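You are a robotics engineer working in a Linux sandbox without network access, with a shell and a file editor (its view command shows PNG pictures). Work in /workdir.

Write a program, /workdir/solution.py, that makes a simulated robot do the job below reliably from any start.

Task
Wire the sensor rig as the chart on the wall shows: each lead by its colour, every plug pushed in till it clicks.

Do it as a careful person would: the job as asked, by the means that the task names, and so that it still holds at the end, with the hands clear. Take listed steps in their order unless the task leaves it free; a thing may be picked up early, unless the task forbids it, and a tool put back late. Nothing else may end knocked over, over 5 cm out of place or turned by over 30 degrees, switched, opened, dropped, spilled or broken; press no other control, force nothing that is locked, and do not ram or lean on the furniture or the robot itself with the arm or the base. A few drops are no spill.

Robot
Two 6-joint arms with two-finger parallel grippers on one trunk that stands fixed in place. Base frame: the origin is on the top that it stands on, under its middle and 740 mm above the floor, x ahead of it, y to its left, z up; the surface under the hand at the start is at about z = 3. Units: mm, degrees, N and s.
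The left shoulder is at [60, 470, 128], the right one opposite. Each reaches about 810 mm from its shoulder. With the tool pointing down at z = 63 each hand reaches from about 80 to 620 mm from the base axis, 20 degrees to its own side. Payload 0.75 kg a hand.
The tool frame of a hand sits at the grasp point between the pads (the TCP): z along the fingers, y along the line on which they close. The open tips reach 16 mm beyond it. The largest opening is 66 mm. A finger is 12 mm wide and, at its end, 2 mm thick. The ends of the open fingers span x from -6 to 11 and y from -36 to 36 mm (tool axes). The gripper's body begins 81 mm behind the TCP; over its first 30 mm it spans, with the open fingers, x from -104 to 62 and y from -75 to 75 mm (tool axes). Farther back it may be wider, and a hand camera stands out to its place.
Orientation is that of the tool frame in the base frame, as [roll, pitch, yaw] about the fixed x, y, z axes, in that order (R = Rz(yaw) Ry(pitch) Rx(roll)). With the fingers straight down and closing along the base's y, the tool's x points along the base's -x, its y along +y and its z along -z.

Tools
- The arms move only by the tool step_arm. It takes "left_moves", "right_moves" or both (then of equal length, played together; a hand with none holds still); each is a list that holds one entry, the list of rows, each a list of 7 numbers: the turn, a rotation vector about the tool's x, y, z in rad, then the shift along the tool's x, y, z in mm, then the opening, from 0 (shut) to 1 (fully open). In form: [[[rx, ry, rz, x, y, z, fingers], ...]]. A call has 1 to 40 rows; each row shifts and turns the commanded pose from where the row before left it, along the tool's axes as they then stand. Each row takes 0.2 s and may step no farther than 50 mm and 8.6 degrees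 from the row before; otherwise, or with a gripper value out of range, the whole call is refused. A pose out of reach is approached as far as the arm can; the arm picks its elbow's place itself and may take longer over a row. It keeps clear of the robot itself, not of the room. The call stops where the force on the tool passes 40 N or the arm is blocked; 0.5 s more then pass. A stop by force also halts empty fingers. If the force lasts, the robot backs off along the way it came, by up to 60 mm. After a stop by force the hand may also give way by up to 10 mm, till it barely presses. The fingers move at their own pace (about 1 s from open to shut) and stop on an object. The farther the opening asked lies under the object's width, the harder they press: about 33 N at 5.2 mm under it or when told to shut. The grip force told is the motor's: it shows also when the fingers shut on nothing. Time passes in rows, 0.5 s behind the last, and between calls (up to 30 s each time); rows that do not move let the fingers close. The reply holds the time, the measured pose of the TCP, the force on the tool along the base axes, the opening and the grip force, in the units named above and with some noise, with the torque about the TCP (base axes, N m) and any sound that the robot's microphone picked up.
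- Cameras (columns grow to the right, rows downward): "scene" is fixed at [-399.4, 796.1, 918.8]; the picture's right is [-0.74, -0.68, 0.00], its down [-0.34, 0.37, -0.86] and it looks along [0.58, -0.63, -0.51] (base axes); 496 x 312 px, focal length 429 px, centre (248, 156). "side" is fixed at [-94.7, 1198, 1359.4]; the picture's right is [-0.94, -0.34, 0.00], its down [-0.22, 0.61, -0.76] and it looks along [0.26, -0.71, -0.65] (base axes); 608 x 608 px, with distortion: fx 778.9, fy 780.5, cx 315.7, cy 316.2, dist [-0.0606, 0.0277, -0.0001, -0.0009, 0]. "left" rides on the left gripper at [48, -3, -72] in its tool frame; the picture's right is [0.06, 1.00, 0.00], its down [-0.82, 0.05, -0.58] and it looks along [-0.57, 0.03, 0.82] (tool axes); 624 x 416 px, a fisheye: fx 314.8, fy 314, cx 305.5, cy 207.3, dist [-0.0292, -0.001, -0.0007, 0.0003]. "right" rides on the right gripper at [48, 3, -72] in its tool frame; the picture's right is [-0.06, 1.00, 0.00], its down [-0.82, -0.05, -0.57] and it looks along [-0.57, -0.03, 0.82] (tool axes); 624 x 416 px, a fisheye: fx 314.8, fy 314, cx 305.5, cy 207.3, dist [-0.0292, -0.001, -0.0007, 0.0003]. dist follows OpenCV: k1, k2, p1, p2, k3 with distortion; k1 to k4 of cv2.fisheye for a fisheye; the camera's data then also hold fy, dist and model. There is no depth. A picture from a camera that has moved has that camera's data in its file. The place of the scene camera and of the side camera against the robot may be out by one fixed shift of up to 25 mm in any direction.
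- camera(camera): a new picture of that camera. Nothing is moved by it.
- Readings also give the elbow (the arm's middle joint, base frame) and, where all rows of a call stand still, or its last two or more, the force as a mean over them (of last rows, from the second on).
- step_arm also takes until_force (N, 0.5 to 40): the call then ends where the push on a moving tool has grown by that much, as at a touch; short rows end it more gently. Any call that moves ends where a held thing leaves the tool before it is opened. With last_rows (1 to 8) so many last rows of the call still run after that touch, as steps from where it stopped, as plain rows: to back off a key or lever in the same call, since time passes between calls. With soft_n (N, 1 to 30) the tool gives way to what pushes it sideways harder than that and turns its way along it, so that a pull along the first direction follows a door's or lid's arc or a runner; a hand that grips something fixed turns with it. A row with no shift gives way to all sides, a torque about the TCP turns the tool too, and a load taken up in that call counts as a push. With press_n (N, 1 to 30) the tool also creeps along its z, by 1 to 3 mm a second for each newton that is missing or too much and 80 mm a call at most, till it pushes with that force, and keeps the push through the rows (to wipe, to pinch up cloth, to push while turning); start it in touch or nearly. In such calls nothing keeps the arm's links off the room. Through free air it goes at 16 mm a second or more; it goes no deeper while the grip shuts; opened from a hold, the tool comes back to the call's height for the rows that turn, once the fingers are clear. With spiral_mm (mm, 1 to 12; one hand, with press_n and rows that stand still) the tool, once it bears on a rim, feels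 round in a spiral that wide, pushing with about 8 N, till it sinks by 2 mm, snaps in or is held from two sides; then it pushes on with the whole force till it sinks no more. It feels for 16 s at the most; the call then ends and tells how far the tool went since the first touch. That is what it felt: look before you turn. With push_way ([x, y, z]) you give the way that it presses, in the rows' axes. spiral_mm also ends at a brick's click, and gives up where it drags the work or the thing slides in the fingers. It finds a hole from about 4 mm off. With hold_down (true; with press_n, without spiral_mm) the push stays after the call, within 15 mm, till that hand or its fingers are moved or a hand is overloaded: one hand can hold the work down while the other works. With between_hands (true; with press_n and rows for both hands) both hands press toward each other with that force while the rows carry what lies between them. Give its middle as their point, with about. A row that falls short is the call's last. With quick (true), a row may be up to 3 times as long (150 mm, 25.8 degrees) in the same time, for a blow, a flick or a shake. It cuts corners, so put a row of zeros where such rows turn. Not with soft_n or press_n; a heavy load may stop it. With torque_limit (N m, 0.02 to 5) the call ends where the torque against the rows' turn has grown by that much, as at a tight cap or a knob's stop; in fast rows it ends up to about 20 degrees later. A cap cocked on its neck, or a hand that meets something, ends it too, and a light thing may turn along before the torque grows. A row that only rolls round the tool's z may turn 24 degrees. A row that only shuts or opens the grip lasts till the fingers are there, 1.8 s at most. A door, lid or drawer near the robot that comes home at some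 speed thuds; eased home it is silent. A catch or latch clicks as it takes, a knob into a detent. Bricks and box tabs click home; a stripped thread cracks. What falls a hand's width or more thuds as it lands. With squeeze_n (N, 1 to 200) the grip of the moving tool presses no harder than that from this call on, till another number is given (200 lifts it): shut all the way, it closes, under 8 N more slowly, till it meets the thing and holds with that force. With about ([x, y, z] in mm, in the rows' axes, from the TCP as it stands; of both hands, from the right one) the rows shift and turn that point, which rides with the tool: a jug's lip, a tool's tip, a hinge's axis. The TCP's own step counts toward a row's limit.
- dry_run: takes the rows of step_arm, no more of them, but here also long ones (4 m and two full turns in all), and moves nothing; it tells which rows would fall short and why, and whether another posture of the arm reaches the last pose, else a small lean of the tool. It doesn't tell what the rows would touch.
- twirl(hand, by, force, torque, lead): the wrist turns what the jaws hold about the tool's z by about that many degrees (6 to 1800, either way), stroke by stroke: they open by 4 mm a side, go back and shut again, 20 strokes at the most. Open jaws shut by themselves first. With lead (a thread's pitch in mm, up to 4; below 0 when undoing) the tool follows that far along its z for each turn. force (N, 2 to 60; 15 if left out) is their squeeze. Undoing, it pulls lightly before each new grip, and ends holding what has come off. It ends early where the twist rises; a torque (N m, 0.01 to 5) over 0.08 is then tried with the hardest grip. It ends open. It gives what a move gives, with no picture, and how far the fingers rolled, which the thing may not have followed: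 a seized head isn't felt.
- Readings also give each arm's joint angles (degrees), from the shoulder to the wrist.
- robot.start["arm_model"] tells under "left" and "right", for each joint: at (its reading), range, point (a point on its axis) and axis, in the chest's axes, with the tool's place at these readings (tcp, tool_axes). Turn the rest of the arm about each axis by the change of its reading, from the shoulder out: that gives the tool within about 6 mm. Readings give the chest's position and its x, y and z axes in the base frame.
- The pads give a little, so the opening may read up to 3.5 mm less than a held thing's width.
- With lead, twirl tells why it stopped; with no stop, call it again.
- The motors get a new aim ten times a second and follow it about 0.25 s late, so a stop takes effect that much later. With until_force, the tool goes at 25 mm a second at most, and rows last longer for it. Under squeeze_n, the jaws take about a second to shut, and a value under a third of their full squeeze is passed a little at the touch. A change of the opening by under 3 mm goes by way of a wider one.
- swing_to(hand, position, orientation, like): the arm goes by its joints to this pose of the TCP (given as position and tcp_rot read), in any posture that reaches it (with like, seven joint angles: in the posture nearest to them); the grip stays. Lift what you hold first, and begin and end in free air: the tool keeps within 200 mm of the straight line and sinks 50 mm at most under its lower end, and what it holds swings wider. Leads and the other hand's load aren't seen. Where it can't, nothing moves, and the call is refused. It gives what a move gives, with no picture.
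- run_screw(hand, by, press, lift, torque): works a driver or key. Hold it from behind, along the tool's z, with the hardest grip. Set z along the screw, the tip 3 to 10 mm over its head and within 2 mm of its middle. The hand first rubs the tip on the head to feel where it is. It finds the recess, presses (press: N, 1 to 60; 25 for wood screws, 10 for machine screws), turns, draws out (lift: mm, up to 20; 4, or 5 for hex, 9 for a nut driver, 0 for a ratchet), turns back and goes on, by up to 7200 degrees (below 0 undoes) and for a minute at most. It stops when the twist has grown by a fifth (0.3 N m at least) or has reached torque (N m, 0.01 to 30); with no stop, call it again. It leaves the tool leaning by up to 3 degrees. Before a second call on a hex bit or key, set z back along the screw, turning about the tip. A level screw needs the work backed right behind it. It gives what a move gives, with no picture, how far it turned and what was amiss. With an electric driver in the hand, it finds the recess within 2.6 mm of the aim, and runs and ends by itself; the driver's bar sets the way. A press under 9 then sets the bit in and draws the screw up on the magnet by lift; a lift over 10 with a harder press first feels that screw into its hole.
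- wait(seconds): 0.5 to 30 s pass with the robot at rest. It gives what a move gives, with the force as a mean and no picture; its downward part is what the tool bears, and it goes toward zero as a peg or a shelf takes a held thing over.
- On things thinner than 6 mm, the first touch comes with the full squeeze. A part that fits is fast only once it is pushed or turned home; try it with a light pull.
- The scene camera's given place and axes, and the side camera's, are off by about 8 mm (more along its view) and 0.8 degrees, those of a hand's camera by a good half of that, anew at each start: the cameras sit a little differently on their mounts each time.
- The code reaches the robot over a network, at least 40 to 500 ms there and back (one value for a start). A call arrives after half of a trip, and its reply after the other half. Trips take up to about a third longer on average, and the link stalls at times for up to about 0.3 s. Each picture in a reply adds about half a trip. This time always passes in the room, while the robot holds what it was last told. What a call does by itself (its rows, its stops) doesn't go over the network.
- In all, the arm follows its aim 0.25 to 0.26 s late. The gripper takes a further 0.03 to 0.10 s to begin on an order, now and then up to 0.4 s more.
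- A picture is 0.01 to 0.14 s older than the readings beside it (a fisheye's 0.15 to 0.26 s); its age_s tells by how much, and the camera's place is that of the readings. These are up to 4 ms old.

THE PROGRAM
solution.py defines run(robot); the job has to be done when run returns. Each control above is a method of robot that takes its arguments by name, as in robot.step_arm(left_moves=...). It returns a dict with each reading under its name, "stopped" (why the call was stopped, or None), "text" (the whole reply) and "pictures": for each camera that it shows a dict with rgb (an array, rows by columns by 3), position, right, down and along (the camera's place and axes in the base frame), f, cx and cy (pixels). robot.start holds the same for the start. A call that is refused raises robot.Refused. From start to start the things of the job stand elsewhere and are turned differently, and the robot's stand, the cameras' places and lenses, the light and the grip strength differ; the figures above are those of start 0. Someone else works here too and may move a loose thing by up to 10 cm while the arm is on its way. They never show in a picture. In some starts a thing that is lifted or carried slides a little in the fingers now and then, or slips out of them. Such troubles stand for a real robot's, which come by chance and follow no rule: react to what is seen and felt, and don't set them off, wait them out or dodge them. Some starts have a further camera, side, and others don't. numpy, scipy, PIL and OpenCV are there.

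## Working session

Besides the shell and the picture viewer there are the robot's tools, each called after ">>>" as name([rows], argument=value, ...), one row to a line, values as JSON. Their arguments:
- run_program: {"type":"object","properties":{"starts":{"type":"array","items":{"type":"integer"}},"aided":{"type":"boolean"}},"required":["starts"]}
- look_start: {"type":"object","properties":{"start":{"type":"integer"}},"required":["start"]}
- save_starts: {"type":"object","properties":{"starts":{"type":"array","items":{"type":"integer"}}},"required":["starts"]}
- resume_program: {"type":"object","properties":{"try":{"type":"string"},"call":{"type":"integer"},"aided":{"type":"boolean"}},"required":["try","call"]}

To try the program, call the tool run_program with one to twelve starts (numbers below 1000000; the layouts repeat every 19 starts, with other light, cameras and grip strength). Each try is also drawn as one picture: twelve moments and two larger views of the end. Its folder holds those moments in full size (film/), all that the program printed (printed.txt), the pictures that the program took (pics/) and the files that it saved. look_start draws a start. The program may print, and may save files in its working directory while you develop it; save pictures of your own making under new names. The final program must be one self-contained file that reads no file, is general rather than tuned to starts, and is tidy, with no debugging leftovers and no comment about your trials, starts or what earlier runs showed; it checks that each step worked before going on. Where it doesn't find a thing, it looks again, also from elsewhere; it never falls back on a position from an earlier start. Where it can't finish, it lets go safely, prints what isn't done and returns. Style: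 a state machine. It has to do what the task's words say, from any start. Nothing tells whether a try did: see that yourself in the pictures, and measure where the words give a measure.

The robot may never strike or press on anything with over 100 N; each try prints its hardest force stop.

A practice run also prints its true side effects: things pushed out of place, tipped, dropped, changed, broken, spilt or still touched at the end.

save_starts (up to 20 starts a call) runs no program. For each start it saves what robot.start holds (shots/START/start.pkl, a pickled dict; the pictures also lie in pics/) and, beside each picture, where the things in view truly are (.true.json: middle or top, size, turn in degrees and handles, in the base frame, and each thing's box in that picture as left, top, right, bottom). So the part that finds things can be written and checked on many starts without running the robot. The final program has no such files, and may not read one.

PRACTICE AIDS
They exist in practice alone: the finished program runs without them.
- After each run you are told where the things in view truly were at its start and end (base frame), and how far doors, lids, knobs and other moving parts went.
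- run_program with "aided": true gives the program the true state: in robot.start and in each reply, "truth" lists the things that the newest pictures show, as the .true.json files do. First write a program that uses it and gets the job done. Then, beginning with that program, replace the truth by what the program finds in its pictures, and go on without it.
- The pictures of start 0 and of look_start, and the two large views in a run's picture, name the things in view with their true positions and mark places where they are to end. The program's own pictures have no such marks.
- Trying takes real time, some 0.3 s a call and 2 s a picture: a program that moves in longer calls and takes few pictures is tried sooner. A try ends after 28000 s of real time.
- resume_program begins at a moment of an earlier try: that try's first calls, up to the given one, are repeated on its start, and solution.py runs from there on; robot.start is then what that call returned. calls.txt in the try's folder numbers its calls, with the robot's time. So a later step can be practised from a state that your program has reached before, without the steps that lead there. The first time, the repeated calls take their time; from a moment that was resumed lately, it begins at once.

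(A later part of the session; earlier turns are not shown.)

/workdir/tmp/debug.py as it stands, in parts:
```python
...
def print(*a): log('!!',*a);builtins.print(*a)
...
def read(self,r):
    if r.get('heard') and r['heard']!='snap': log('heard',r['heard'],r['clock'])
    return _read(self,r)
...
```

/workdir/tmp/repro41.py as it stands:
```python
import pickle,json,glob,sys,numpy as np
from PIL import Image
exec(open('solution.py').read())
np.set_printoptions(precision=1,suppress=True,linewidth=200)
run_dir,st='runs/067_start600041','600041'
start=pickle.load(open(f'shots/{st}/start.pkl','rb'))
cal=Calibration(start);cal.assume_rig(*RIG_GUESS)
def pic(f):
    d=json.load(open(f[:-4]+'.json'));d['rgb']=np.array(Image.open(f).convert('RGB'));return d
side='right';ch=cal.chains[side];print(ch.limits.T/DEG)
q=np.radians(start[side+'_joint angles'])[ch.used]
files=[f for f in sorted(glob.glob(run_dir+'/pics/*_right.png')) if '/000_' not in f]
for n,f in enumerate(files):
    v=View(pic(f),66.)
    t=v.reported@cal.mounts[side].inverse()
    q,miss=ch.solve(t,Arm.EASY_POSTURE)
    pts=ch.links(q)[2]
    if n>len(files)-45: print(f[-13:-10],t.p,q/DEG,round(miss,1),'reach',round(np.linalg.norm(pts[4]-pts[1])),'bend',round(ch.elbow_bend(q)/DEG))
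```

>>> run_program(starts=[600056,600057,600058,600059,600060])

```text
start 600056: the program ran to its end; ended at 716 s after 439 calls; force stops 0; side effects: none; picture: runs/072_start600056/film.png
truly, at the start (base frame, mm): yellow lead middle [283.0, -76.0, 7.0]; yellow plug middle [412.0, -93.0, 11.0], turned -121.0 degrees; yellow plug middle [370.0, -163.0, 11.0], turned -119.0 degrees; blue lead middle [200.0, 21.0, 5.0]; blue plug middle [320.0, 61.0, 11.0], turned -91.0 degrees; blue plug middle [319.0, -23.0, 11.0], turned -91.0 degrees; orange lead middle [341.0, -363.0, 6.0]; orange plug middle [467.0, -375.0, 11.0], turned -114.0 degrees; orange plug middle [432.0, -451.0, 11.0], turned -114.0 degrees; green lead middle [326.0, -196.0, 6.0]; green plug middle [448.0, -228.0, 11.0], turned -124.0 degrees; green plug middle [401.0, -298.0, 11.0], turned -124.0 degrees; black loupe middle [260.0, 410.0, 20.0], turned -90.0 degrees; red caddy middle [450.0, 290.0, 15.0], turned -90.0 degrees; orange oilstone middle [250.0, 338.0, 13.0], turned 0.0 degrees; marking blue tin middle [260.0, 255.0, 16.0], turned -90.0 degrees
truly, at the end (base frame, mm): yellow lead middle [406.0, -74.0, 29.0]; yellow plug middle [511.0, 40.0, 52.0], turned -90.0 degrees; yellow plug middle [511.0, -178.0, 53.0], turned -89.0 degrees; blue lead middle [395.0, -96.0, 31.0]; blue plug middle [511.0, -50.0, 53.0], turned -88.0 degrees; blue plug middle [511.0, -133.0, 54.0], turned -89.0 degrees; orange lead middle [395.0, -311.0, 31.0]; orange plug middle [511.0, -268.0, 53.0], turned -89.0 degrees; orange plug middle [511.0, -350.0, 54.0], turned -90.0 degrees; green lead middle [404.0, -331.0, 34.0]; green plug middle [510.0, -223.0, 54.0], turned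 -88.0 degrees; green plug middle [511.0, -440.0, 54.0], turned -91.0 degrees; black loupe middle [260.0, 410.0, 20.0], turned -90.0 degrees; orange oilstone middle [250.0, 338.0, 13.0], turned 0.0 degrees; marking blue tin middle [260.0, 255.0, 16.0], turned -90.0 degrees; small oiler middle [260.0, 180.0, 59.0], turned -90.0 degrees
push: stopped in row 4 (right hand): the arm was blocked; the commanded pose is now the measured one
push: no click with the nose 7 mm in
The rig is wired as the chart shows.

start 600057: the program ran to its end; ended at 566 s after 396 calls; force stops 0; side effects: none; picture: runs/072_start600057/film.png
truly, at the start (base frame, mm): yellow lead middle [350.0, -138.0, 6.0]; yellow plug middle [467.0, -89.0, 11.0], turned -86.0 degrees; yellow plug middle [472.0, -172.0, 11.0], turned -86.0 degrees; blue lead middle [305.0, -48.0, 6.0]; blue plug middle [401.0, 34.0, 11.0], turned -69.0 degrees; blue plug middle [431.0, -44.0, 11.0], turned -69.0 degrees; orange lead middle [192.0, -301.0, 6.0]; orange plug middle [317.0, -278.0, 11.0], turned -98.0 degrees; orange plug middle [304.0, -361.0, 11.0], turned -99.0 degrees; green lead middle [320.0, -266.0, 6.0]; green plug middle [435.0, -212.0, 11.0], turned -84.0 degrees; green plug middle [443.0, -296.0, 11.0], turned -84.0 degrees; black loupe middle [260.0, 410.0, 20.0], turned -90.0 degrees; red caddy middle [450.0, 290.0, 15.0], turned -90.0 degrees; orange oilstone middle [250.0, 338.0, 13.0], turned 0.0 degrees; marking blue tin middle [260.0, 255.0, 16.0], turned -90.0 degrees
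truly, at the end (base frame, mm): yellow lead middle [404.0, -68.0, 33.0]; yellow plug middle [511.0, 39.0, 53.0], turned -89.0 degrees; yellow plug middle [511.0, -177.0, 53.0], turned -90.0 degrees; blue lead middle [395.0, -98.0, 29.0]; blue plug middle [511.0, -50.0, 53.0], turned -89.0 degrees; blue plug middle [511.0, -133.0, 54.0], turned -89.0 degrees; orange lead middle [395.0, -310.0, 32.0]; orange plug middle [511.0, -267.0, 54.0], turned -90.0 degrees; orange plug middle [511.0, -350.0, 54.0], turned -90.0 degrees; green lead middle [404.0, -332.0, 34.0]; green plug middle [511.0, -223.0, 54.0], turned -88.0 degrees; green plug middle [511.0, -440.0, 54.0], turned -90.0 degrees; black loupe middle [260.0, 410.0, 20.0], turned -90.0 degrees; orange oilstone middle [250.0, 338.0, 13.0], turned 0.0 degrees; marking blue tin middle [260.0, 255.0, 16.0], turned -90.0 degrees; small oiler middle [260.0, 180.0, 59.0], turned -90.0 degrees
The rig is wired as the chart shows.

start 600058: the program ran to its end; ended at 610 s after 449 calls; force stops 0; side effects: none; picture: runs/072_start600058/film.png
truly, at the start (base frame, mm): yellow lead middle [345.0, -96.0, 6.0]; yellow plug middle [470.0, -75.0, 11.0], turned -100.0 degrees; yellow plug middle [456.0, -158.0, 11.0], turned -100.0 degrees; blue lead middle [354.0, 9.0, 6.0]; blue plug middle [474.0, 51.0, 11.0], turned -90.0 degrees; blue plug middle [474.0, -33.0, 11.0], turned -90.0 degrees; orange lead middle [227.0, -284.0, 6.0]; orange plug middle [353.0, -292.0, 11.0], turned -113.0 degrees; orange plug middle [320.0, -369.0, 11.0], turned -113.0 degrees; green lead middle [349.0, -261.0, 7.0]; green plug middle [473.0, -221.0, 11.0], turned -98.0 degrees; green plug middle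 [461.0, -304.0, 11.0], turned -98.0 degrees; black loupe middle [260.0, 410.0, 20.0], turned -90.0 degrees; red caddy middle [450.0, 290.0, 15.0], turned -90.0 degrees; orange oilstone middle [250.0, 338.0, 13.0], turned 0.0 degrees; marking blue tin middle [260.0, 255.0, 16.0], turned -90.0 degrees
truly, at the end (base frame, mm): yellow lead middle [405.0, -69.0, 29.0]; yellow plug middle [511.0, 41.0, 52.0], turned -91.0 degrees; yellow plug middle [511.0, -178.0, 52.0], turned -89.0 degrees; blue lead middle [395.0, -85.0, 27.0]; blue plug middle [511.0, -50.0, 52.0], turned -92.0 degrees; blue plug middle [511.0, -132.0, 52.0], turned -91.0 degrees; orange lead middle [395.0, -307.0, 32.0]; orange plug middle [511.0, -268.0, 54.0], turned -90.0 degrees; orange plug middle [511.0, -350.0, 54.0], turned -90.0 degrees; green lead middle [406.0, -339.0, 28.0]; green plug middle [510.0, -222.0, 52.0], turned -91.0 degrees; green plug middle [511.0, -440.0, 54.0], turned -90.0 degrees; marking blue tin middle [260.0, 255.0, 16.0], turned -90.0 degrees; small oiler middle [260.0, 180.0, 59.0], turned -90.0 degrees; red caddy middle [450.0, 290.0, 15.0], turned -90.0 degrees
The rig is wired as the chart shows.

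start 600059: the program ran to its end; ended at 556 s after 435 calls; force stops 0; side effects: none; picture: runs/072_start600059/film.png
truly, at the start (base frame, mm): yellow lead middle [213.0, -182.0, 6.0]; yellow plug middle [303.0, -99.0, 11.0], turned -62.0 degrees; yellow plug middle [343.0, -172.0, 11.0], turned -62.0 degrees; blue lead middle [221.0, -10.0, 6.0]; blue plug middle [340.0, 33.0, 11.0], turned -89.0 degrees; blue plug middle [341.0, -51.0, 11.0], turned -89.0 degrees; orange lead middle [291.0, -385.0, 6.0]; orange plug middle [414.0, -358.0, 11.0], turned -97.0 degrees; orange plug middle [404.0, -442.0, 11.0], turned -97.0 degrees; green lead middle [167.0, -285.0, 6.0]; green plug middle [272.0, -213.0, 11.0], turned -75.0 degrees; green plug middle [293.0, -294.0, 11.0], turned -75.0 degrees; black loupe middle [210.0, 410.0, 20.0], turned -90.0 degrees; red caddy middle [400.0, 290.0, 15.0], turned -90.0 degrees; orange oilstone middle [200.0, 338.0, 13.0], turned 0.0 degrees; marking blue tin middle [210.0, 255.0, 16.0], turned -90.0 degrees
truly, at the end (base frame, mm): yellow lead middle [355.0, -64.0, 34.0]; yellow plug middle [461.0, 40.0, 53.0], turned -89.0 degrees; yellow plug middle [461.0, -178.0, 54.0], turned -90.0 degrees; blue lead middle [345.0, -85.0, 30.0]; blue plug middle [460.0, -50.0, 54.0], turned -89.0 degrees; blue plug middle [461.0, -133.0, 53.0], turned -90.0 degrees; orange lead middle [374.0, -369.0, 45.0]; orange plug middle [461.0, -269.0, 53.0], turned -87.0 degrees; orange plug middle [461.0, -350.0, 52.0], turned -90.0 degrees; green lead middle [356.0, -330.0, 30.0]; green plug middle [461.0, -223.0, 54.0], turned -90.0 degrees; green plug middle [461.0, -440.0, 54.0], turned -91.0 degrees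; black loupe middle [210.0, 410.0, 20.0], turned -90.0 degrees; orange oilstone middle [200.0, 338.0, 13.0], turned 0.0 degrees; red caddy middle [400.0, 290.0, 15.0], turned -90.0 degrees; small oiler middle [210.0, 180.0, 59.0], turned -90.0 degrees
take: the hand did not get down to the plug
The rig is wired as the chart shows.

start 600060: the program ran to its end; ended at 580 s after 407 calls; force stops 0; side effects: none; picture: runs/072_start600060/film.png
truly, at the start (base frame, mm): yellow lead middle [215.0, -210.0, 7.0]; yellow plug middle [299.0, -112.0, 11.0], turned -54.0 degrees; yellow plug middle [334.0, -181.0, 11.0], turned -62.0 degrees; blue lead middle [283.0, -85.0, 6.0]; blue plug middle [390.0, -17.0, 11.0], turned -77.0 degrees; blue plug middle [409.0, -98.0, 11.0], turned -77.0 degrees; orange lead middle [308.0, -413.0, 6.0]; orange plug middle [426.0, -367.0, 11.0], turned -88.0 degrees; orange plug middle [429.0, -451.0, 11.0], turned -88.0 degrees; green lead middle [296.0, -270.0, 6.0]; green plug middle [421.0, -248.0, 11.0], turned -100.0 degrees; green plug middle [407.0, -331.0, 11.0], turned -99.0 degrees; black loupe middle [210.0, 410.0, 20.0], turned -90.0 degrees; red caddy middle [400.0, 290.0, 15.0], turned -90.0 degrees; orange oilstone middle [200.0, 338.0, 13.0], turned 0.0 degrees; marking blue tin middle [210.0, 255.0, 16.0], turned -90.0 degrees
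truly, at the end (base frame, mm): yellow lead middle [354.0, -70.0, 36.0]; yellow plug middle [461.0, 40.0, 53.0], turned -90.0 degrees; yellow plug middle [462.0, -177.0, 53.0], turned -90.0 degrees; blue lead middle [346.0, -84.0, 30.0]; blue plug middle [461.0, -50.0, 53.0], turned -90.0 degrees; blue plug middle [461.0, -133.0, 53.0], turned -90.0 degrees; orange lead middle [345.0, -304.0, 30.0]; orange plug middle [461.0, -268.0, 54.0], turned -89.0 degrees; orange plug middle [461.0, -351.0, 54.0], turned -89.0 degrees; green lead middle [360.0, -321.0, 29.0]; green plug middle [460.0, -223.0, 54.0], turned -89.0 degrees; green plug middle [461.0, -441.0, 53.0], turned -87.0 degrees; black loupe middle [210.0, 410.0, 20.0], turned -90.0 degrees; orange oilstone middle [200.0, 338.0, 13.0], turned 0.0 degrees; red caddy middle [400.0, 290.0, 15.0], turned -90.0 degrees; marking blue tin middle [210.0, 255.0, 16.0], turned -90.0 degrees
The rig is wired as the chart shows.
```

>>> run_program(starts=[600050,600051,600052,600053,600054])

```text
start 600050: the program ran to its end; ended at 865 s after 483 calls; force stops 0; side effects: none; picture: runs/073_start600050/film.png
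truly, at the start (base frame, mm): yellow lead middle [171.0, -213.0, 6.0]; yellow plug middle [260.0, -116.0, 11.0], turned -63.0 degrees; yellow plug middle [281.0, -184.0, 11.0], turned -45.0 degrees; blue lead middle [275.0, -62.0, 6.0]; blue plug middle [382.0, -1.0, 11.0], turned -75.0 degrees; blue plug middle [404.0, -82.0, 11.0], turned -75.0 degrees; orange lead middle [285.0, -364.0, 8.0]; orange plug middle [409.0, -368.0, 11.0], turned -108.0 degrees; orange plug middle [383.0, -448.0, 11.0], turned -112.0 degrees; green lead middle [257.0, -280.0, 9.0]; green plug middle [378.0, -225.0, 11.0], turned -83.0 degrees; green plug middle [374.0, -307.0, 11.0], turned -81.0 degrees; small oiler middle [210.0, 180.0, 59.0], turned -90.0 degrees; marking blue tin middle [210.0, 255.0, 16.0], turned -90.0 degrees; red caddy middle [400.0, 290.0, 15.0], turned -90.0 degrees; orange oilstone middle [200.0, 338.0, 13.0], turned 0.0 degrees
truly, at the end (base frame, mm): yellow lead middle [354.0, -70.0, 34.0]; yellow plug middle [461.0, 40.0, 53.0], turned -89.0 degrees; yellow plug middle [461.0, -177.0, 52.0], turned -89.0 degrees; blue lead middle [346.0, -80.0, 28.0]; blue plug middle [461.0, -50.0, 53.0], turned -89.0 degrees; blue plug middle [461.0, -133.0, 53.0], turned -89.0 degrees; orange lead middle [345.0, -309.0, 30.0]; orange plug middle [461.0, -267.0, 53.0], turned -90.0 degrees; orange plug middle [461.0, -350.0, 53.0], turned -89.0 degrees; green lead middle [354.0, -329.0, 36.0]; green plug middle [461.0, -223.0, 54.0], turned -88.0 degrees; green plug middle [461.0, -440.0, 54.0], turned -91.0 degrees; black loupe middle [210.0, 410.0, 20.0], turned -90.0 degrees; orange oilstone middle [200.0, 338.0, 13.0], turned 0.0 degrees; red caddy middle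 [400.0, 290.0, 15.0], turned -90.0 degrees; marking blue tin middle [210.0, 255.0, 16.0], turned -90.0 degrees
take: the fingers closed to 2.2 mm, which is not a plug's width
The rig is wired as the chart shows.

start 600051: the program ran to its end; ended at 623 s after 402 calls; force stops 0; side effects: none; picture: runs/073_start600051/film.png
truly, at the start (base frame, mm): yellow lead middle [152.0, -265.0, 6.0]; yellow plug middle [260.0, -188.0, 11.0], turned -74.0 degrees; yellow plug middle [275.0, -278.0, 11.0], turned -73.0 degrees; blue lead middle [235.0, 63.0, 6.0]; blue plug middle [358.0, 34.0, 11.0], turned -123.0 degrees; blue plug middle [313.0, -37.0, 11.0], turned -123.0 degrees; orange lead middle [283.0, -301.0, 6.0]; orange plug middle [407.0, -273.0, 11.0], turned -97.0 degrees; orange plug middle [397.0, -356.0, 11.0], turned -97.0 degrees; green lead middle [308.0, -161.0, 11.0]; green plug middle [431.0, -148.0, 11.0], turned -102.0 degrees; green plug middle [414.0, -231.0, 11.0], turned -102.0 degrees; black loupe middle [210.0, 410.0, 20.0], turned -90.0 degrees; red caddy middle [400.0, 290.0, 15.0], turned -90.0 degrees; orange oilstone middle [200.0, 338.0, 13.0], turned 0.0 degrees; marking blue tin middle [210.0, 255.0, 16.0], turned -90.0 degrees
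truly, at the end (base frame, mm): yellow lead middle [355.0, -69.0, 35.0]; yellow plug middle [461.0, 40.0, 53.0], turned -90.0 degrees; yellow plug middle [461.0, -178.0, 54.0], turned -89.0 degrees; blue lead middle [345.0, -95.0, 29.0]; blue plug middle [461.0, -50.0, 53.0], turned -89.0 degrees; blue plug middle [461.0, -133.0, 53.0], turned -89.0 degrees; orange lead middle [345.0, -305.0, 31.0]; orange plug middle [461.0, -268.0, 54.0], turned -89.0 degrees; orange plug middle [460.0, -350.0, 54.0], turned -90.0 degrees; green lead middle [353.0, -330.0, 38.0]; green plug middle [461.0, -223.0, 53.0], turned -89.0 degrees; green plug middle [461.0, -440.0, 53.0], turned -90.0 degrees; black loupe middle [210.0, 410.0, 20.0], turned -90.0 degrees; orange oilstone middle [200.0, 338.0, 13.0], turned 0.0 degrees; red caddy middle [400.0, 290.0, 15.0], turned -90.0 degrees; marking blue tin middle [210.0, 255.0, 16.0], turned -90.0 degrees
The rig is wired as the chart shows.

start 600052: the program ran to its end; ended at 626 s after 459 calls; force stops 0; side effects: none; picture: runs/073_start600052/film.png
truly, at the start (base frame, mm): yellow lead middle [186.0, -108.0, 7.0]; yellow plug middle [305.0, -68.0, 11.0], turned -90.0 degrees; yellow plug middle [305.0, -151.0, 11.0], turned -90.0 degrees; blue lead middle [274.0, -57.0, 6.0]; blue plug middle [363.0, 32.0, 11.0], turned -65.0 degrees; blue plug middle [399.0, -43.0, 11.0], turned -65.0 degrees; orange lead middle [268.0, -394.0, 6.0]; orange plug middle [389.0, -355.0, 11.0], turned -91.0 degrees; orange plug middle [387.0, -439.0, 11.0], turned -91.0 degrees; green lead middle [203.0, -212.0, 6.0]; green plug middle [330.0, -215.0, 11.0], turned -111.0 degrees; green plug middle [300.0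, -293.0, 11.0], turned -111.0 degrees; black loupe middle [210.0, 410.0, 20.0], turned -90.0 degrees; red caddy middle [400.0, 290.0, 15.0], turned -90.0 degrees; orange oilstone middle [200.0, 338.0, 13.0], turned 0.0 degrees; marking blue tin middle [210.0, 255.0, 16.0], turned -90.0 degrees
truly, at the end (base frame, mm): yellow lead middle [355.0, -70.0, 32.0]; yellow plug middle [461.0, 39.0, 54.0], turned -88.0 degrees; yellow plug middle [461.0, -178.0, 53.0], turned -90.0 degrees; blue lead middle [345.0, -96.0, 28.0]; blue plug middle [461.0, -50.0, 52.0], turned -91.0 degrees; blue plug middle [461.0, -133.0, 53.0], turned -89.0 degrees; orange lead middle [345.0, -308.0, 30.0]; orange plug middle [461.0, -267.0, 52.0], turned -90.0 degrees; orange plug middle [461.0, -350.0, 54.0], turned -91.0 degrees; green lead middle [354.0, -331.0, 36.0]; green plug middle [461.0, -223.0, 53.0], turned -89.0 degrees; green plug middle [460.0, -440.0, 54.0], turned -91.0 degrees; black loupe middle [210.0, 410.0, 20.0], turned -90.0 degrees; orange oilstone middle [200.0, 338.0, 13.0], turned 0.0 degrees; marking blue tin middle [210.0, 255.0, 16.0], turned -90.0 degrees; red caddy middle [400.0, 290.0, 15.0], turned -90.0 degrees
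take: a pose is out of reach
take: the fingers closed to 0.0 mm, which is not a plug's width
The rig is wired as the chart shows.

start 600053: the program ran to its end; ended at 647 s after 424 calls; force stops 0; side effects: none; picture: runs/073_start600053/film.png
truly, at the start (base frame, mm): yellow lead middle [176.0, -153.0, 6.0]; yellow plug middle [300.0, -128.0, 11.0], turned -98.0 degrees; yellow plug middle [288.0, -210.0, 11.0], turned -98.0 degrees; blue lead middle [296.0, 9.0, 6.0]; blue plug middle [418.0, 42.0, 11.0], turned -94.0 degrees; blue plug middle [412.0, -41.0, 11.0], turned -94.0 degrees; orange lead middle [140.0, -276.0, 5.0]; orange plug middle [267.0, -277.0, 11.0], turned -110.0 degrees; orange plug middle [238.0, -357.0, 11.0], turned -110.0 degrees; green lead middle [303.0, -305.0, 11.0]; green plug middle [415.0, -250.0, 11.0], turned -83.0 degrees; green plug middle [426.0, -334.0, 11.0], turned -83.0 degrees; small oiler middle [210.0, 180.0, 59.0], turned -90.0 degrees; marking blue tin middle [210.0, 255.0, 16.0], turned -90.0 degrees; red caddy middle [400.0, 290.0, 15.0], turned -90.0 degrees; orange oilstone middle [200.0, 338.0, 13.0], turned 0.0 degrees
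truly, at the end (base frame, mm): yellow lead middle [356.0, -75.0, 35.0]; yellow plug middle [461.0, 39.0, 53.0], turned -89.0 degrees; yellow plug middle [461.0, -178.0, 53.0], turned -89.0 degrees; blue lead middle [345.0, -88.0, 29.0]; blue plug middle [461.0, -50.0, 54.0], turned -88.0 degrees; blue plug middle [460.0, -133.0, 53.0], turned -90.0 degrees; orange lead middle [345.0, -308.0, 32.0]; orange plug middle [460.0, -268.0, 54.0], turned -90.0 degrees; orange plug middle [461.0, -350.0, 54.0], turned -90.0 degrees; green lead middle [356.0, -331.0, 29.0]; green plug middle [461.0, -223.0, 53.0], turned -90.0 degrees; green plug middle [460.0, -440.0, 54.0], turned -90.0 degrees; black loupe middle [210.0, 410.0, 20.0], turned -90.0 degrees; orange oilstone middle [200.0, 338.0, 13.0], turned 0.0 degrees; red caddy middle [400.0, 290.0, 15.0], turned -90.0 degrees; marking blue tin middle [210.0, 255.0, 16.0], turned -90.0 degrees
The rig is wired as the chart shows.

start 600054: the program ran to its end; ended at 541 s after 397 calls; force stops 0; side effects: none; picture: runs/073_start600054/film.png
truly, at the start (base frame, mm): yellow lead middle [150.0, -122.0, 6.0]; yellow plug middle [276.0, -113.0, 11.0], turned -106.0 degrees; yellow plug middle [253.0, -194.0, 11.0], turned -106.0 degrees; blue lead middle [305.0, -100.0, 6.0]; blue plug middle [418.0, -43.0, 11.0], turned -83.0 degrees; blue plug middle [429.0, -126.0, 11.0], turned -83.0 degrees; orange lead middle [157.0, -297.0, 6.0]; orange plug middle [278.0, -256.0, 11.0], turned -90.0 degrees; orange plug middle [276.0, -340.0, 11.0], turned -91.0 degrees; green lead middle [251.0, -218.0, 6.0]; green plug middle [378.0, -221.0, 11.0], turned -111.0 degrees; green plug middle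 [348.0, -300.0, 11.0], turned -111.0 degrees; black loupe middle [210.0, 410.0, 20.0], turned -90.0 degrees; red caddy middle [400.0, 290.0, 15.0], turned -90.0 degrees; orange oilstone middle [200.0, 338.0, 13.0], turned 0.0 degrees; marking blue tin middle [210.0, 255.0, 16.0], turned -90.0 degrees
truly, at the end (base frame, mm): yellow lead middle [355.0, -68.0, 34.0]; yellow plug middle [461.0, 40.0, 52.0], turned -89.0 degrees; yellow plug middle [461.0, -178.0, 54.0], turned -90.0 degrees; blue lead middle [345.0, -94.0, 28.0]; blue plug middle [461.0, -50.0, 53.0], turned -90.0 degrees; blue plug middle [461.0, -133.0, 53.0], turned -89.0 degrees; orange lead middle [345.0, -306.0, 33.0]; orange plug middle [461.0, -267.0, 54.0], turned -91.0 degrees; orange plug middle [461.0, -350.0, 54.0], turned -91.0 degrees; green lead middle [356.0, -331.0, 30.0]; green plug middle [461.0, -223.0, 54.0], turned -89.0 degrees; green plug middle [461.0, -440.0, 54.0], turned -91.0 degrees; black loupe middle [210.0, 410.0, 20.0], turned -90.0 degrees; orange oilstone middle [200.0, 338.0, 13.0], turned 0.0 degrees; red caddy middle [400.0, 290.0, 15.0], turned -90.0 degrees; marking blue tin middle [210.0, 255.0, 16.0], turned -90.0 degrees
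The rig is wired as the chart shows.
```

```bash
cd /workdir; sed -e "s#run_dir,st='runs/067_start600041','600041'#run_dir,st='runs/073_start600052','600041'#; s/len(files)-45/len(files)-34/" tmp/repro41.py > tmp/repro52.py; python3 tmp/repro52.py | cut -c1-110
```

```text
[[-175. -104.    2. -175. -105. -175.]
 [ 175.   70.  178.  175.  126.  175.]]
327 [ 412.8 -141.2   59.8] [ 53.5  20.8 100.9 -37.4  46.4  75.1] 0.0 reach 430 bend 90
350 [ 262.  -111.1  212.4] [ 66.6   7.2  85.  -12.5  84.   64.3] 0.0 reach 485 bend 74
352 [ 255.9 -301.3  212.2] [ 46.8 -24.1 117.5  -8.   79.1  45.6] 0.0 reach 363 bend 106
354 [ 186.  -323.4  196.5] [ 55.9 -34.  127.   -6.4  83.9  53.7] 0.0 reach 322 bend 116
356 [ 188.7 -105.5  188.9] [74.4  6.1 90.3 -7.5 84.6 72.7] 0.0 reach 467 bend 79
358 [343.7 -26.  129.5] [58.7 32.3 61.8 -3.4 81.1 30. ] 0.0 reach 548 bend 51
360 [356.1  19.4  66.8] [ 69.9  37.   74.  -40.5  57.8  78.3] 0.0 reach 517 bend 63
365 [ 259.4 -110.5  213.4] [ 67.    6.7  85.5 -12.4  83.5  65.2] 0.0 reach 483 bend 74
367 [ 258.6 -299.8  212.6] [ 46.6 -23.5 117.   -7.9  79.1  45. ] 0.0 reach 366 bend 106
369 [ 187.7 -324.8  197. ] [ 55.3 -34.  126.8  -6.4  84.1  53.3] 0.0 reach 323 bend 116
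371 [ 187.8 -104.2  189.1] [74.6  6.2 90.  -7.5 84.7 72.7] 0.0 reach 468 bend 79
373 [342.8 -26.7 129.8] [58.7 32.  62.4 -3.3 80.7 29.8] 0.0 reach 547 bend 51
375 [353.4  18.3  64.7] [ 65.1  33.5  76.7 -23.   50.6  47.3] 0.0 reach 510 bend 66
385 [351.8  19.9  85.6] [ 66.   31.4  76.9 -25.4  51.2  50.6] 0.0 reach 509 bend 66
390 [415.5 -54.9  60.8] [ 59.3  32.6  80.8 -34.8  55.2  74.5] 0.0 reach 498 bend 70
396 [414.6 -58.2  60.8] [ 59.3  32.3  81.3 -35.   55.5  74.8] 0.0 reach 496 bend 70
417 [ 260.8 -112.1  214.6] [ 66.9   6.7  85.3 -12.9  84.   64.8] 0.0 reach 484 bend 74
419 [ 243.8 -322.3  129.7] [ 44.  -22.  131.6  -6.6  67.8  65. ] 0.0 reach 301 bend 120
421 [ 289.3 -299.8   63. ] [ 58.   -5.4 137.  -40.9  52.7 103.3] 0.0 reach 276 bend 126
434 [ 261.5 -109.2  204.4] [ 66.7   8.3  85.  -12.2  84.1  64.4] 0.0 reach 485 bend 74
436 [ 217.3 -289.3  135.9] [ 53.4 -15.9 125.2  -5.5  76.3 130.2] 0.0 reach 330 bend 114
438 [ 268.3 -310.6   64.2] [ 54.    7.  121.5 -22.5  77.6 140.3] 0.0 reach 346 bend 110
441 [ 189.9 -258.5  143.2] [ 69.6 -21.2 129.2 -14.9  69.3  72.3] 0.0 reach 312 bend 118
443 [ 185.9 -336.4  143. ] [ 60.4 -37.4 140.1 -13.2  71.7  61. ] 0.0 reach 262 bend 129
458 [ 262.3 -107.7  206.4] [ 66.7   8.1  84.9 -12.3  83.6  65.2] 0.0 reach 485 bend 74
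460 [ 206.7 -245.8  134.5] [ 60.1  -9.3 119.1  -4.5  77.4 142.6] 0.0 reach 357 bend 108
463 [ 252.2 -267.4   65.8] [ 58.8  12.3 113.5 -17.4  83.4 147.6] 0.0 reach 380 bend 102
472 [ 251.3 -265.    92.4] [ 58.9   8.1 112.6 -16.8  85.8 147. ] 0.0 reach 384 bend 101
477 [ 411.2 -443.6   61. ] [  6.   -6.2 138.1 -10.   17.5  11.8] 0.0 reach 271 bend 127
500 [385.9 -20.6 119.3] [ 60.4  32.6  66.  -19.2  69.3  50.7] 0.0 reach 538 bend 55
503 [ 384.4 -157.5  135.9] [ 50.4  11.6  94.9 -16.6  62.2  54.9] 0.0 reach 451 bend 84
505 [ 386.1 -250.   134.1] [ 40.3   0.3 110.2 -15.   55.9  45.2] 0.0 reach 394 bend 99
507 [ 385.4 -394.   132.3] [ 16.  -12.5 124.6  -6.3  49.8  17.3] 0.0 reach 333 bend 113
```

```bash
cd /workdir; P=runs/073_start600052/pics; python3 tmp/m.py tmp/a.png 3 $P/350_right.png $P/358_right.png $P/360_right.png $P/365_right.png $P/373_right.png $P/375_right.png; grep -n "def follow_plug" -A22 src/40_plugs.py; python3 - <<'E'
import glob
L=open('runs/073_start600052/calls.txt').read().splitlines()
F=[f for f in sorted(glob.glob('runs/073_start600052/pics/*.png')) if '/000_' not in f]
C=[i for i,l in enumerate(L) if 'camera' in l]
k=[f[-13:-10] for f in F].index('360');print(len(F),len(C),L[C[k]-3:C[k]+7])
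E
```

```text
169:def follow_plug(view, plug, filled):
170-    """A plug seen before, measured anew with a further view; None if it no longer lies thereabouts.
171-
172-    Views from two sides also tell its height and slope: its lead may hold it up.
173-    """
174-    views = (view, *plug.views)
175-    ends, eye = np.array([plug.point(0), plug.point(-30)]), views[-1].pose.p
176-    guesses = [plug.pose]
177-    for heights in itertools.product(LYING_Z + np.arange(0, 31, 3), repeat=2):
178-        front, rear = eye + (ends - eye) * ((heights - eye[2]) / (ends[:, 2] - eye[2]))[:, None]
179-        axes = axes_along(unit(front - rear))
180-        if abs(np.linalg.norm(front - rear) - 30) < 6:
181-            guesses.append(Pose(0.5 * (front + rear) + 15 * axes[:, 0], axes))
182-    best = max(guesses, key=lambda guess: sum(outline_contrast(seen, plug.colour, guess) for seen in views))
183-    found = fit_plug(views, plug.colour, best, (6, 6, 4, 0.15, 0.2))
184-    if found.fit < 0.55 or found.blur > 0.55:
185-        found = next((other for other in find_plugs(view, [plug.colour], filled)
186-                      if other.merit > 0.6 and plug.distance(other) < 25), None)
187-    if found:
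188-        found.pose = Pose(found.pose.p, axes_along(found.pose.R[:, 0]))
189-    return found
190-
191-
91 91 ['315 423.2 s step_arm', '316 423.3 s camera', '317 426.2 s step_arm', '318 426.3 s camera', '319 428.1 s step_arm', '320 429.9 s step_arm', '321 432.1 s step_arm', '322 432.2 s camera', '323 434.9 s step_arm', '324 435.0 s camera']
```

View /workdir/tmp/a.png

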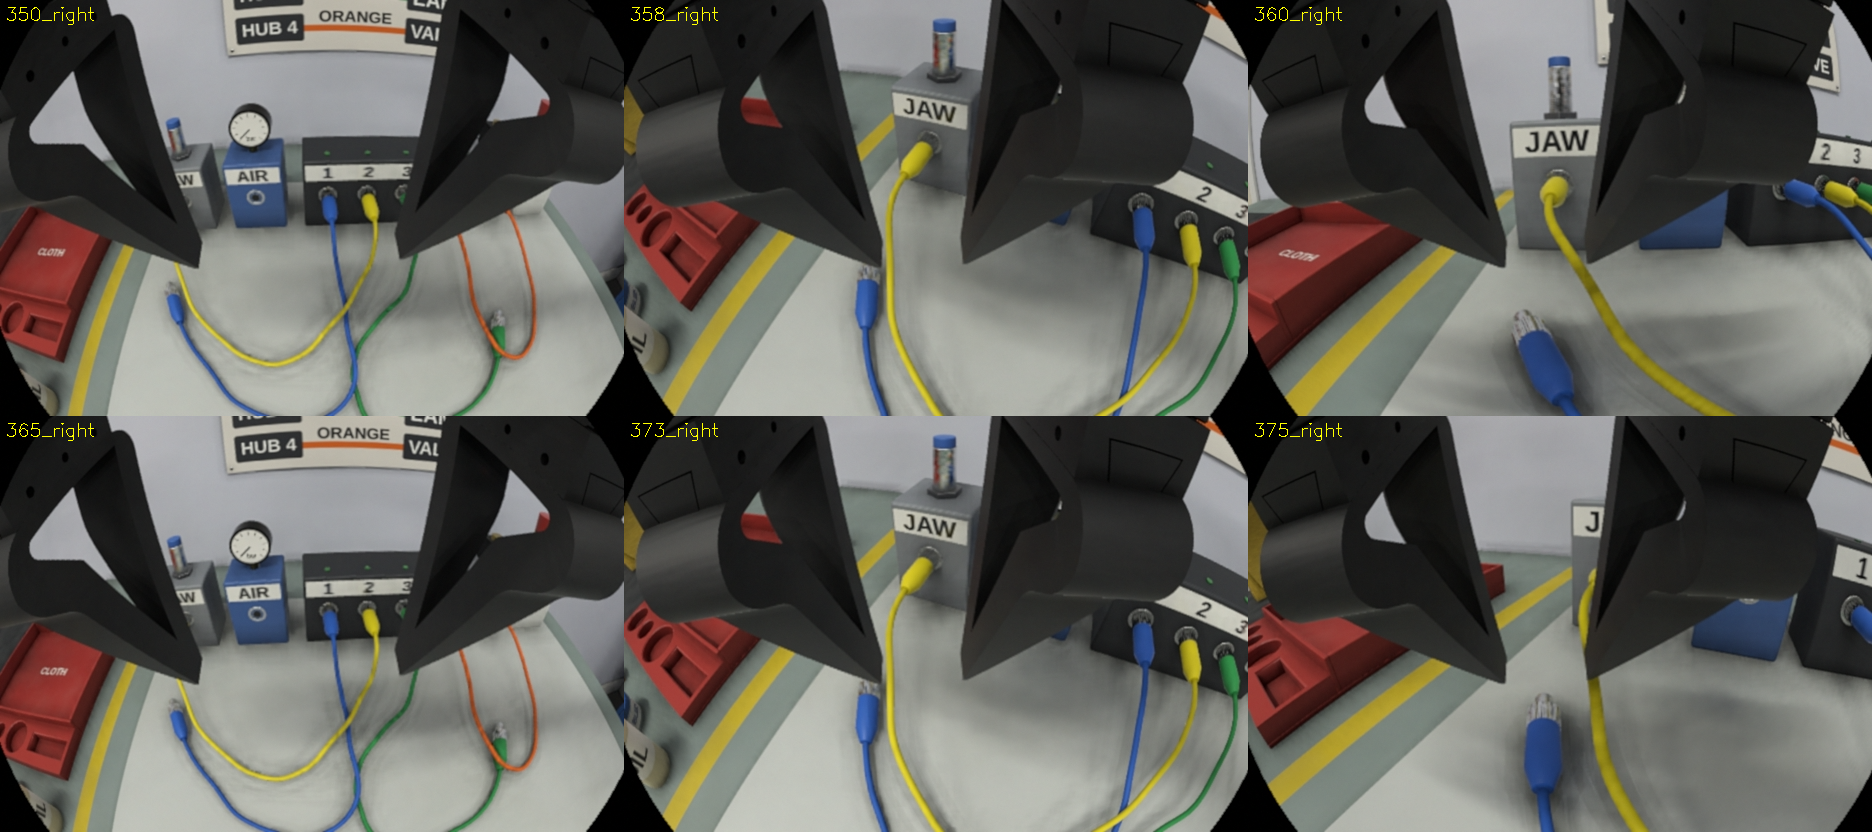

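>>> run_program(starts=[600055,600061,600062,600063,600064])

```text
start 600055: the program ran to its end; ended at 642 s after 465 calls; force stops 0; side effects: none; picture: runs/074_start600055/film.png
truly, at the start (base frame, mm): yellow lead middle [194.0, -129.0, 6.0]; yellow plug middle [308.0, -74.0, 11.0], turned -84.0 degrees; yellow plug middle [318.0, -157.0, 11.0], turned -83.0 degrees; blue lead middle [290.0, -112.0, 8.0]; blue plug middle [382.0, -38.0, 11.0], turned -62.0 degrees; blue plug middle [422.0, -112.0, 11.0], turned -62.0 degrees; orange lead middle [263.0, -333.0, 6.0]; orange plug middle [379.0, -282.0, 11.0], turned -86.0 degrees; orange plug middle [385.0, -366.0, 11.0], turned -86.0 degrees; green lead middle [214.0, -281.0, 8.0]; green plug middle [336.0, -247.0, 11.0], turned -94.0 degrees; green plug middle [331.0, -330.0, 11.0], turned -94.0 degrees; black loupe middle [210.0, 410.0, 20.0], turned -90.0 degrees; red caddy middle [400.0, 290.0, 15.0], turned -90.0 degrees; orange oilstone middle [200.0, 338.0, 13.0], turned 0.0 degrees; marking blue tin middle [210.0, 255.0, 16.0], turned -90.0 degrees
truly, at the end (base frame, mm): yellow lead middle [355.0, -69.0, 29.0]; yellow plug middle [461.0, 40.0, 52.0], turned -91.0 degrees; yellow plug middle [461.0, -178.0, 52.0], turned -90.0 degrees; blue lead middle [350.0, -66.0, 28.0]; blue plug middle [461.0, -50.0, 52.0], turned -90.0 degrees; blue plug middle [461.0, -132.0, 52.0], turned -90.0 degrees; orange lead middle [345.0, -316.0, 28.0]; orange plug middle [461.0, -268.0, 52.0], turned -91.0 degrees; orange plug middle [460.0, -350.0, 53.0], turned -90.0 degrees; green lead middle [354.0, -332.0, 34.0]; green plug middle [461.0, -223.0, 52.0], turned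 -90.0 degrees; green plug middle [461.0, -440.0, 54.0], turned -90.0 degrees; black loupe middle [210.0, 410.0, 20.0], turned -90.0 degrees; red caddy middle [400.0, 290.0, 15.0], turned -90.0 degrees; marking blue tin middle [210.0, 255.0, 16.0], turned -90.0 degrees; small oiler middle [210.0, 180.0, 59.0], turned -90.0 degrees
The rig is wired as the chart shows.

start 600061: the program ran to its end; ended at 577 s after 435 calls; force stops 0; side effects: none; picture: runs/074_start600061/film.png
truly, at the start (base frame, mm): yellow lead middle [260.0, -75.0, 6.0]; yellow plug middle [385.0, -97.0, 11.0], turned -119.0 degrees; yellow plug middle [344.0, -170.0, 11.0], turned -119.0 degrees; blue lead middle [251.0, 29.0, 6.0]; blue plug middle [376.0, 46.0, 11.0], turned -101.0 degrees; blue plug middle [360.0, -36.0, 11.0], turned -101.0 degrees; orange lead middle [175.0, -320.0, 6.0]; orange plug middle [299.0, -299.0, 11.0], turned -99.0 degrees; orange plug middle [286.0, -381.0, 11.0], turned -99.0 degrees; green lead middle [298.0, -327.0, 8.0]; green plug middle [402.0, -269.0, 11.0], turned -71.0 degrees; green plug middle [428.0, -349.0, 11.0], turned -71.0 degrees; small oiler middle [210.0, 180.0, 59.0], turned -90.0 degrees; marking blue tin middle [210.0, 255.0, 16.0], turned -90.0 degrees; red caddy middle [400.0, 290.0, 15.0], turned -90.0 degrees; orange oilstone middle [200.0, 338.0, 13.0], turned 0.0 degrees
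truly, at the end (base frame, mm): yellow lead middle [355.0, -70.0, 32.0]; yellow plug middle [461.0, 40.0, 53.0], turned -90.0 degrees; yellow plug middle [461.0, -177.0, 53.0], turned -90.0 degrees; blue lead middle [346.0, -86.0, 28.0]; blue plug middle [461.0, -50.0, 53.0], turned -90.0 degrees; blue plug middle [461.0, -133.0, 53.0], turned -89.0 degrees; orange lead middle [344.0, -306.0, 33.0]; orange plug middle [461.0, -268.0, 54.0], turned -90.0 degrees; orange plug middle [460.0, -350.0, 54.0], turned -90.0 degrees; green lead middle [357.0, -322.0, 29.0]; green plug middle [461.0, -222.0, 52.0], turned -90.0 degrees; green plug middle [461.0, -440.0, 54.0], turned -91.0 degrees; orange oilstone middle [200.0, 338.0, 13.0], turned 0.0 degrees; red caddy middle [400.0, 290.0, 15.0], turned -90.0 degrees; marking blue tin middle [210.0, 255.0, 16.0], turned -90.0 degrees; small oiler middle [210.0, 180.0, 59.0], turned -90.0 degrees
The rig is wired as the chart shows.

start 600062: the program ran to its end; ended at 628 s after 387 calls; force stops 0; side effects: none; picture: runs/074_start600062/film.png
truly, at the start (base frame, mm): yellow lead middle [265.0, -129.0, 6.0]; yellow plug middle [383.0, -83.0, 11.0], turned -88.0 degrees; yellow plug middle [386.0, -167.0, 11.0], turned -88.0 degrees; blue lead middle [243.0, 8.0, 6.0]; blue plug middle [365.0, 43.0, 11.0], turned -93.0 degrees; blue plug middle [360.0, -41.0, 11.0], turned -93.0 degrees; orange lead middle [271.0, -353.0, 6.0]; orange plug middle [397.0, -366.0, 11.0], turned -115.0 degrees; orange plug middle [362.0, -442.0, 11.0], turned -115.0 degrees; green lead middle [214.0, -228.0, 6.0]; green plug middle [341.0, -228.0, 11.0], turned -110.0 degrees; green plug middle [313.0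, -307.0, 11.0], turned -110.0 degrees; black loupe middle [210.0, 410.0, 20.0], turned -90.0 degrees; red caddy middle [400.0, 290.0, 15.0], turned -90.0 degrees; orange oilstone middle [200.0, 338.0, 13.0], turned 0.0 degrees; marking blue tin middle [210.0, 255.0, 16.0], turned -90.0 degrees
truly, at the end (base frame, mm): yellow lead middle [355.0, -68.0, 30.0]; yellow plug middle [461.0, 40.0, 52.0], turned -89.0 degrees; yellow plug middle [461.0, -178.0, 52.0], turned -88.0 degrees; blue lead middle [345.0, -88.0, 28.0]; blue plug middle [460.0, -50.0, 52.0], turned -91.0 degrees; blue plug middle [461.0, -132.0, 52.0], turned -90.0 degrees; orange lead middle [345.0, -314.0, 28.0]; orange plug middle [461.0, -267.0, 52.0], turned -90.0 degrees; orange plug middle [461.0, -350.0, 53.0], turned -89.0 degrees; green lead middle [354.0, -330.0, 32.0]; green plug middle [460.0, -222.0, 53.0], turned -90.0 degrees; green plug middle [460.0, -440.0, 53.0], turned -90.0 degrees; black loupe middle [210.0, 410.0, 20.0], turned -90.0 degrees; orange oilstone middle [200.0, 338.0, 13.0], turned 0.0 degrees; red caddy middle [400.0, 290.0, 15.0], turned -90.0 degrees; marking blue tin middle [210.0, 255.0, 16.0], turned -90.0 degrees
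The rig is wired as the chart shows.

start 600063: the program ran to its end; ended at 713 s after 483 calls; force stops 0; side effects: none; picture: runs/074_start600063/film.png
truly, at the start (base frame, mm): yellow lead middle [185.0, -82.0, 6.0]; yellow plug middle [311.0, -83.0, 11.0], turned -109.0 degrees; yellow plug middle [284.0, -161.0, 11.0], turned -109.0 degrees; blue lead middle [314.0, -58.0, 6.0]; blue plug middle [398.0, -29.0, 11.0], turned -60.0 degrees; blue plug middle [440.0, -101.0, 11.0], turned -60.0 degrees; orange lead middle [145.0, -293.0, 6.0]; orange plug middle [271.0, -277.0, 11.0], turned -105.0 degrees; orange plug middle [252.0, -362.0, 11.0], turned -99.0 degrees; green lead middle [233.0, -307.0, 6.0]; green plug middle [355.0, -272.0, 11.0], turned -93.0 degrees; green plug middle [350.0, -357.0, 11.0], turned -94.0 degrees; black loupe middle [210.0, 410.0, 20.0], turned -90.0 degrees; red caddy middle [400.0, 290.0, 15.0], turned -90.0 degrees; orange oilstone middle [200.0, 338.0, 13.0], turned 0.0 degrees; marking blue tin middle [210.0, 255.0, 16.0], turned -90.0 degrees
truly, at the end (base frame, mm): yellow lead middle [356.0, -69.0, 29.0]; yellow plug middle [461.0, 40.0, 52.0], turned -90.0 degrees; yellow plug middle [461.0, -178.0, 53.0], turned -90.0 degrees; blue lead middle [376.0, -35.0, 31.0]; blue plug middle [460.0, -50.0, 52.0], turned -90.0 degrees; blue plug middle [461.0, -133.0, 53.0], turned -90.0 degrees; orange lead middle [346.0, -301.0, 30.0]; orange plug middle [461.0, -268.0, 53.0], turned -90.0 degrees; orange plug middle [461.0, -350.0, 54.0], turned -90.0 degrees; green lead middle [355.0, -333.0, 32.0]; green plug middle [461.0, -223.0, 53.0], turned -90.0 degrees; green plug middle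 [461.0, -440.0, 54.0], turned -90.0 degrees; black loupe middle [210.0, 410.0, 20.0], turned -90.0 degrees; orange oilstone middle [200.0, 338.0, 13.0], turned 0.0 degrees; red caddy middle [400.0, 290.0, 15.0], turned -90.0 degrees; marking blue tin middle [210.0, 255.0, 16.0], turned -90.0 degrees
take: the fingers closed to 2.7 mm, which is not a plug's width
The rig is wired as the chart shows.

start 600064: the program ran to its end; ended at 631 s after 392 calls; force stops 0; side effects: none; picture: runs/074_start600064/film.png
truly, at the start (base frame, mm): yellow lead middle [168.0, -228.0, 6.0]; yellow plug middle [287.0, -186.0, 11.0], turned -90.0 degrees; yellow plug middle [287.0, -269.0, 11.0], turned -90.0 degrees; blue lead middle [288.0, -15.0, 6.0]; blue plug middle [412.0, -38.0, 11.0], turned -120.0 degrees; blue plug middle [371.0, -110.0, 11.0], turned -120.0 degrees; orange lead middle [285.0, -323.0, 7.0]; orange plug middle [401.0, -272.0, 11.0], turned -85.0 degrees; orange plug middle [408.0, -356.0, 11.0], turned -85.0 degrees; green lead middle [240.0, -265.0, 7.0]; green plug middle [361.0, -226.0, 11.0], turned -92.0 degrees; green plug middle [358.0, -311.0, 11.0], turned -92.0 degrees; small oiler middle [210.0, 180.0, 59.0], turned -90.0 degrees; marking blue tin middle [210.0, 255.0, 16.0], turned -90.0 degrees; red caddy middle [400.0, 290.0, 15.0], turned -90.0 degrees; orange oilstone middle [200.0, 338.0, 13.0], turned 0.0 degrees
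truly, at the end (base frame, mm): yellow lead middle [356.0, -68.0, 30.0]; yellow plug middle [461.0, 40.0, 53.0], turned -90.0 degrees; yellow plug middle [461.0, -178.0, 54.0], turned -90.0 degrees; blue lead middle [344.0, -95.0, 29.0]; blue plug middle [460.0, -50.0, 53.0], turned -90.0 degrees; blue plug middle [461.0, -133.0, 53.0], turned -90.0 degrees; orange lead middle [345.0, -310.0, 31.0]; orange plug middle [461.0, -268.0, 54.0], turned -90.0 degrees; orange plug middle [461.0, -350.0, 54.0], turned -90.0 degrees; green lead middle [354.0, -332.0, 33.0]; green plug middle [461.0, -223.0, 53.0], turned -89.0 degrees; green plug middle [460.0, -440.0, 54.0], turned -90.0 degrees; black loupe middle [210.0, 410.0, 20.0], turned -90.0 degrees; orange oilstone middle [200.0, 338.0, 13.0], turned 0.0 degrees; red caddy middle [400.0, 290.0, 15.0], turned -90.0 degrees; marking blue tin middle [210.0, 255.0, 16.0], turned -90.0 degrees
The rig is wired as the chart shows.
```

```bash
cd /workdir; cmp solution.py tmp/sol_v47.py && echo same; python3 -m pyflakes solution.py; head -15 solution.py; grep -n -i "start[0-9 ]\|trial\|debug\|earlier run\|open(" solution.py | head; cat runs/07[1-4]*/printed.txt | sed 's/[0-9.-]\+ mm/N mm/' | cut -c1-70 | sort | uniq -c
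```

```text
same
"""Wires the sensor rig as the chart on the wall shows.

A hand camera finds the rig, and the rig's face then serves as a calibration target for the
arm and its camera. The chart is read by matching its words to the labels on the rig. Each
plug is then found, picked up, measured in the fingers, lined up with its socket and pushed home.

The states (see Job), with the ways round trouble in brackets:
    find_rig > read_chart > prepare_left_arm > survey
    survey > approach > [pull_out] > take > line_up > [lay_down] > push > release > survey
    survey > inspect > [press_home] > finish
    any state > [recover] > [let_go] > survey, or finish once there were too many setbacks

Unless said otherwise, places are in the rig's frame: the origin is on the bench under the
middle of the hub's face, x goes into the rig, y to the left and z up. Units: mm, N, radians.
"""
263:    start = view.project(points)
264:    along = unit(view.project(points + 0.1 * tangents) - start + 1e-9)
280:    pixels = start + normals * (offsets[k] + 0.5 * fine)[:, None]
730:    lines = [((rows.start + rows.stop) // 2, columns.start, columns.stop)
732:             if columns.stop - columns.start > max(100, 5 * (rows.stop - rows.start))]
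742:    inside = grey[rows.start + 6:rows.stop - 6, columns.start + 6:columns.stop - 6]
1021:    """Whether two views show another lead passing over a plug or over the start of its own lead."""
     20 The rig is wired as the chart shows.
      1 press_home: stopped in row 4 (right hand): the arm was blocked; the co
      1 push: no click with the nose N mm in
      1 push: stopped in row 4 (right hand): the arm was blocked; the commande
      1 take: a pose is out of reach
      3 take: the fingers closed to N mm, which is not a plug's width
      1 take: the hand did not get down to the plug
python3.13: No module named pyflakes
```

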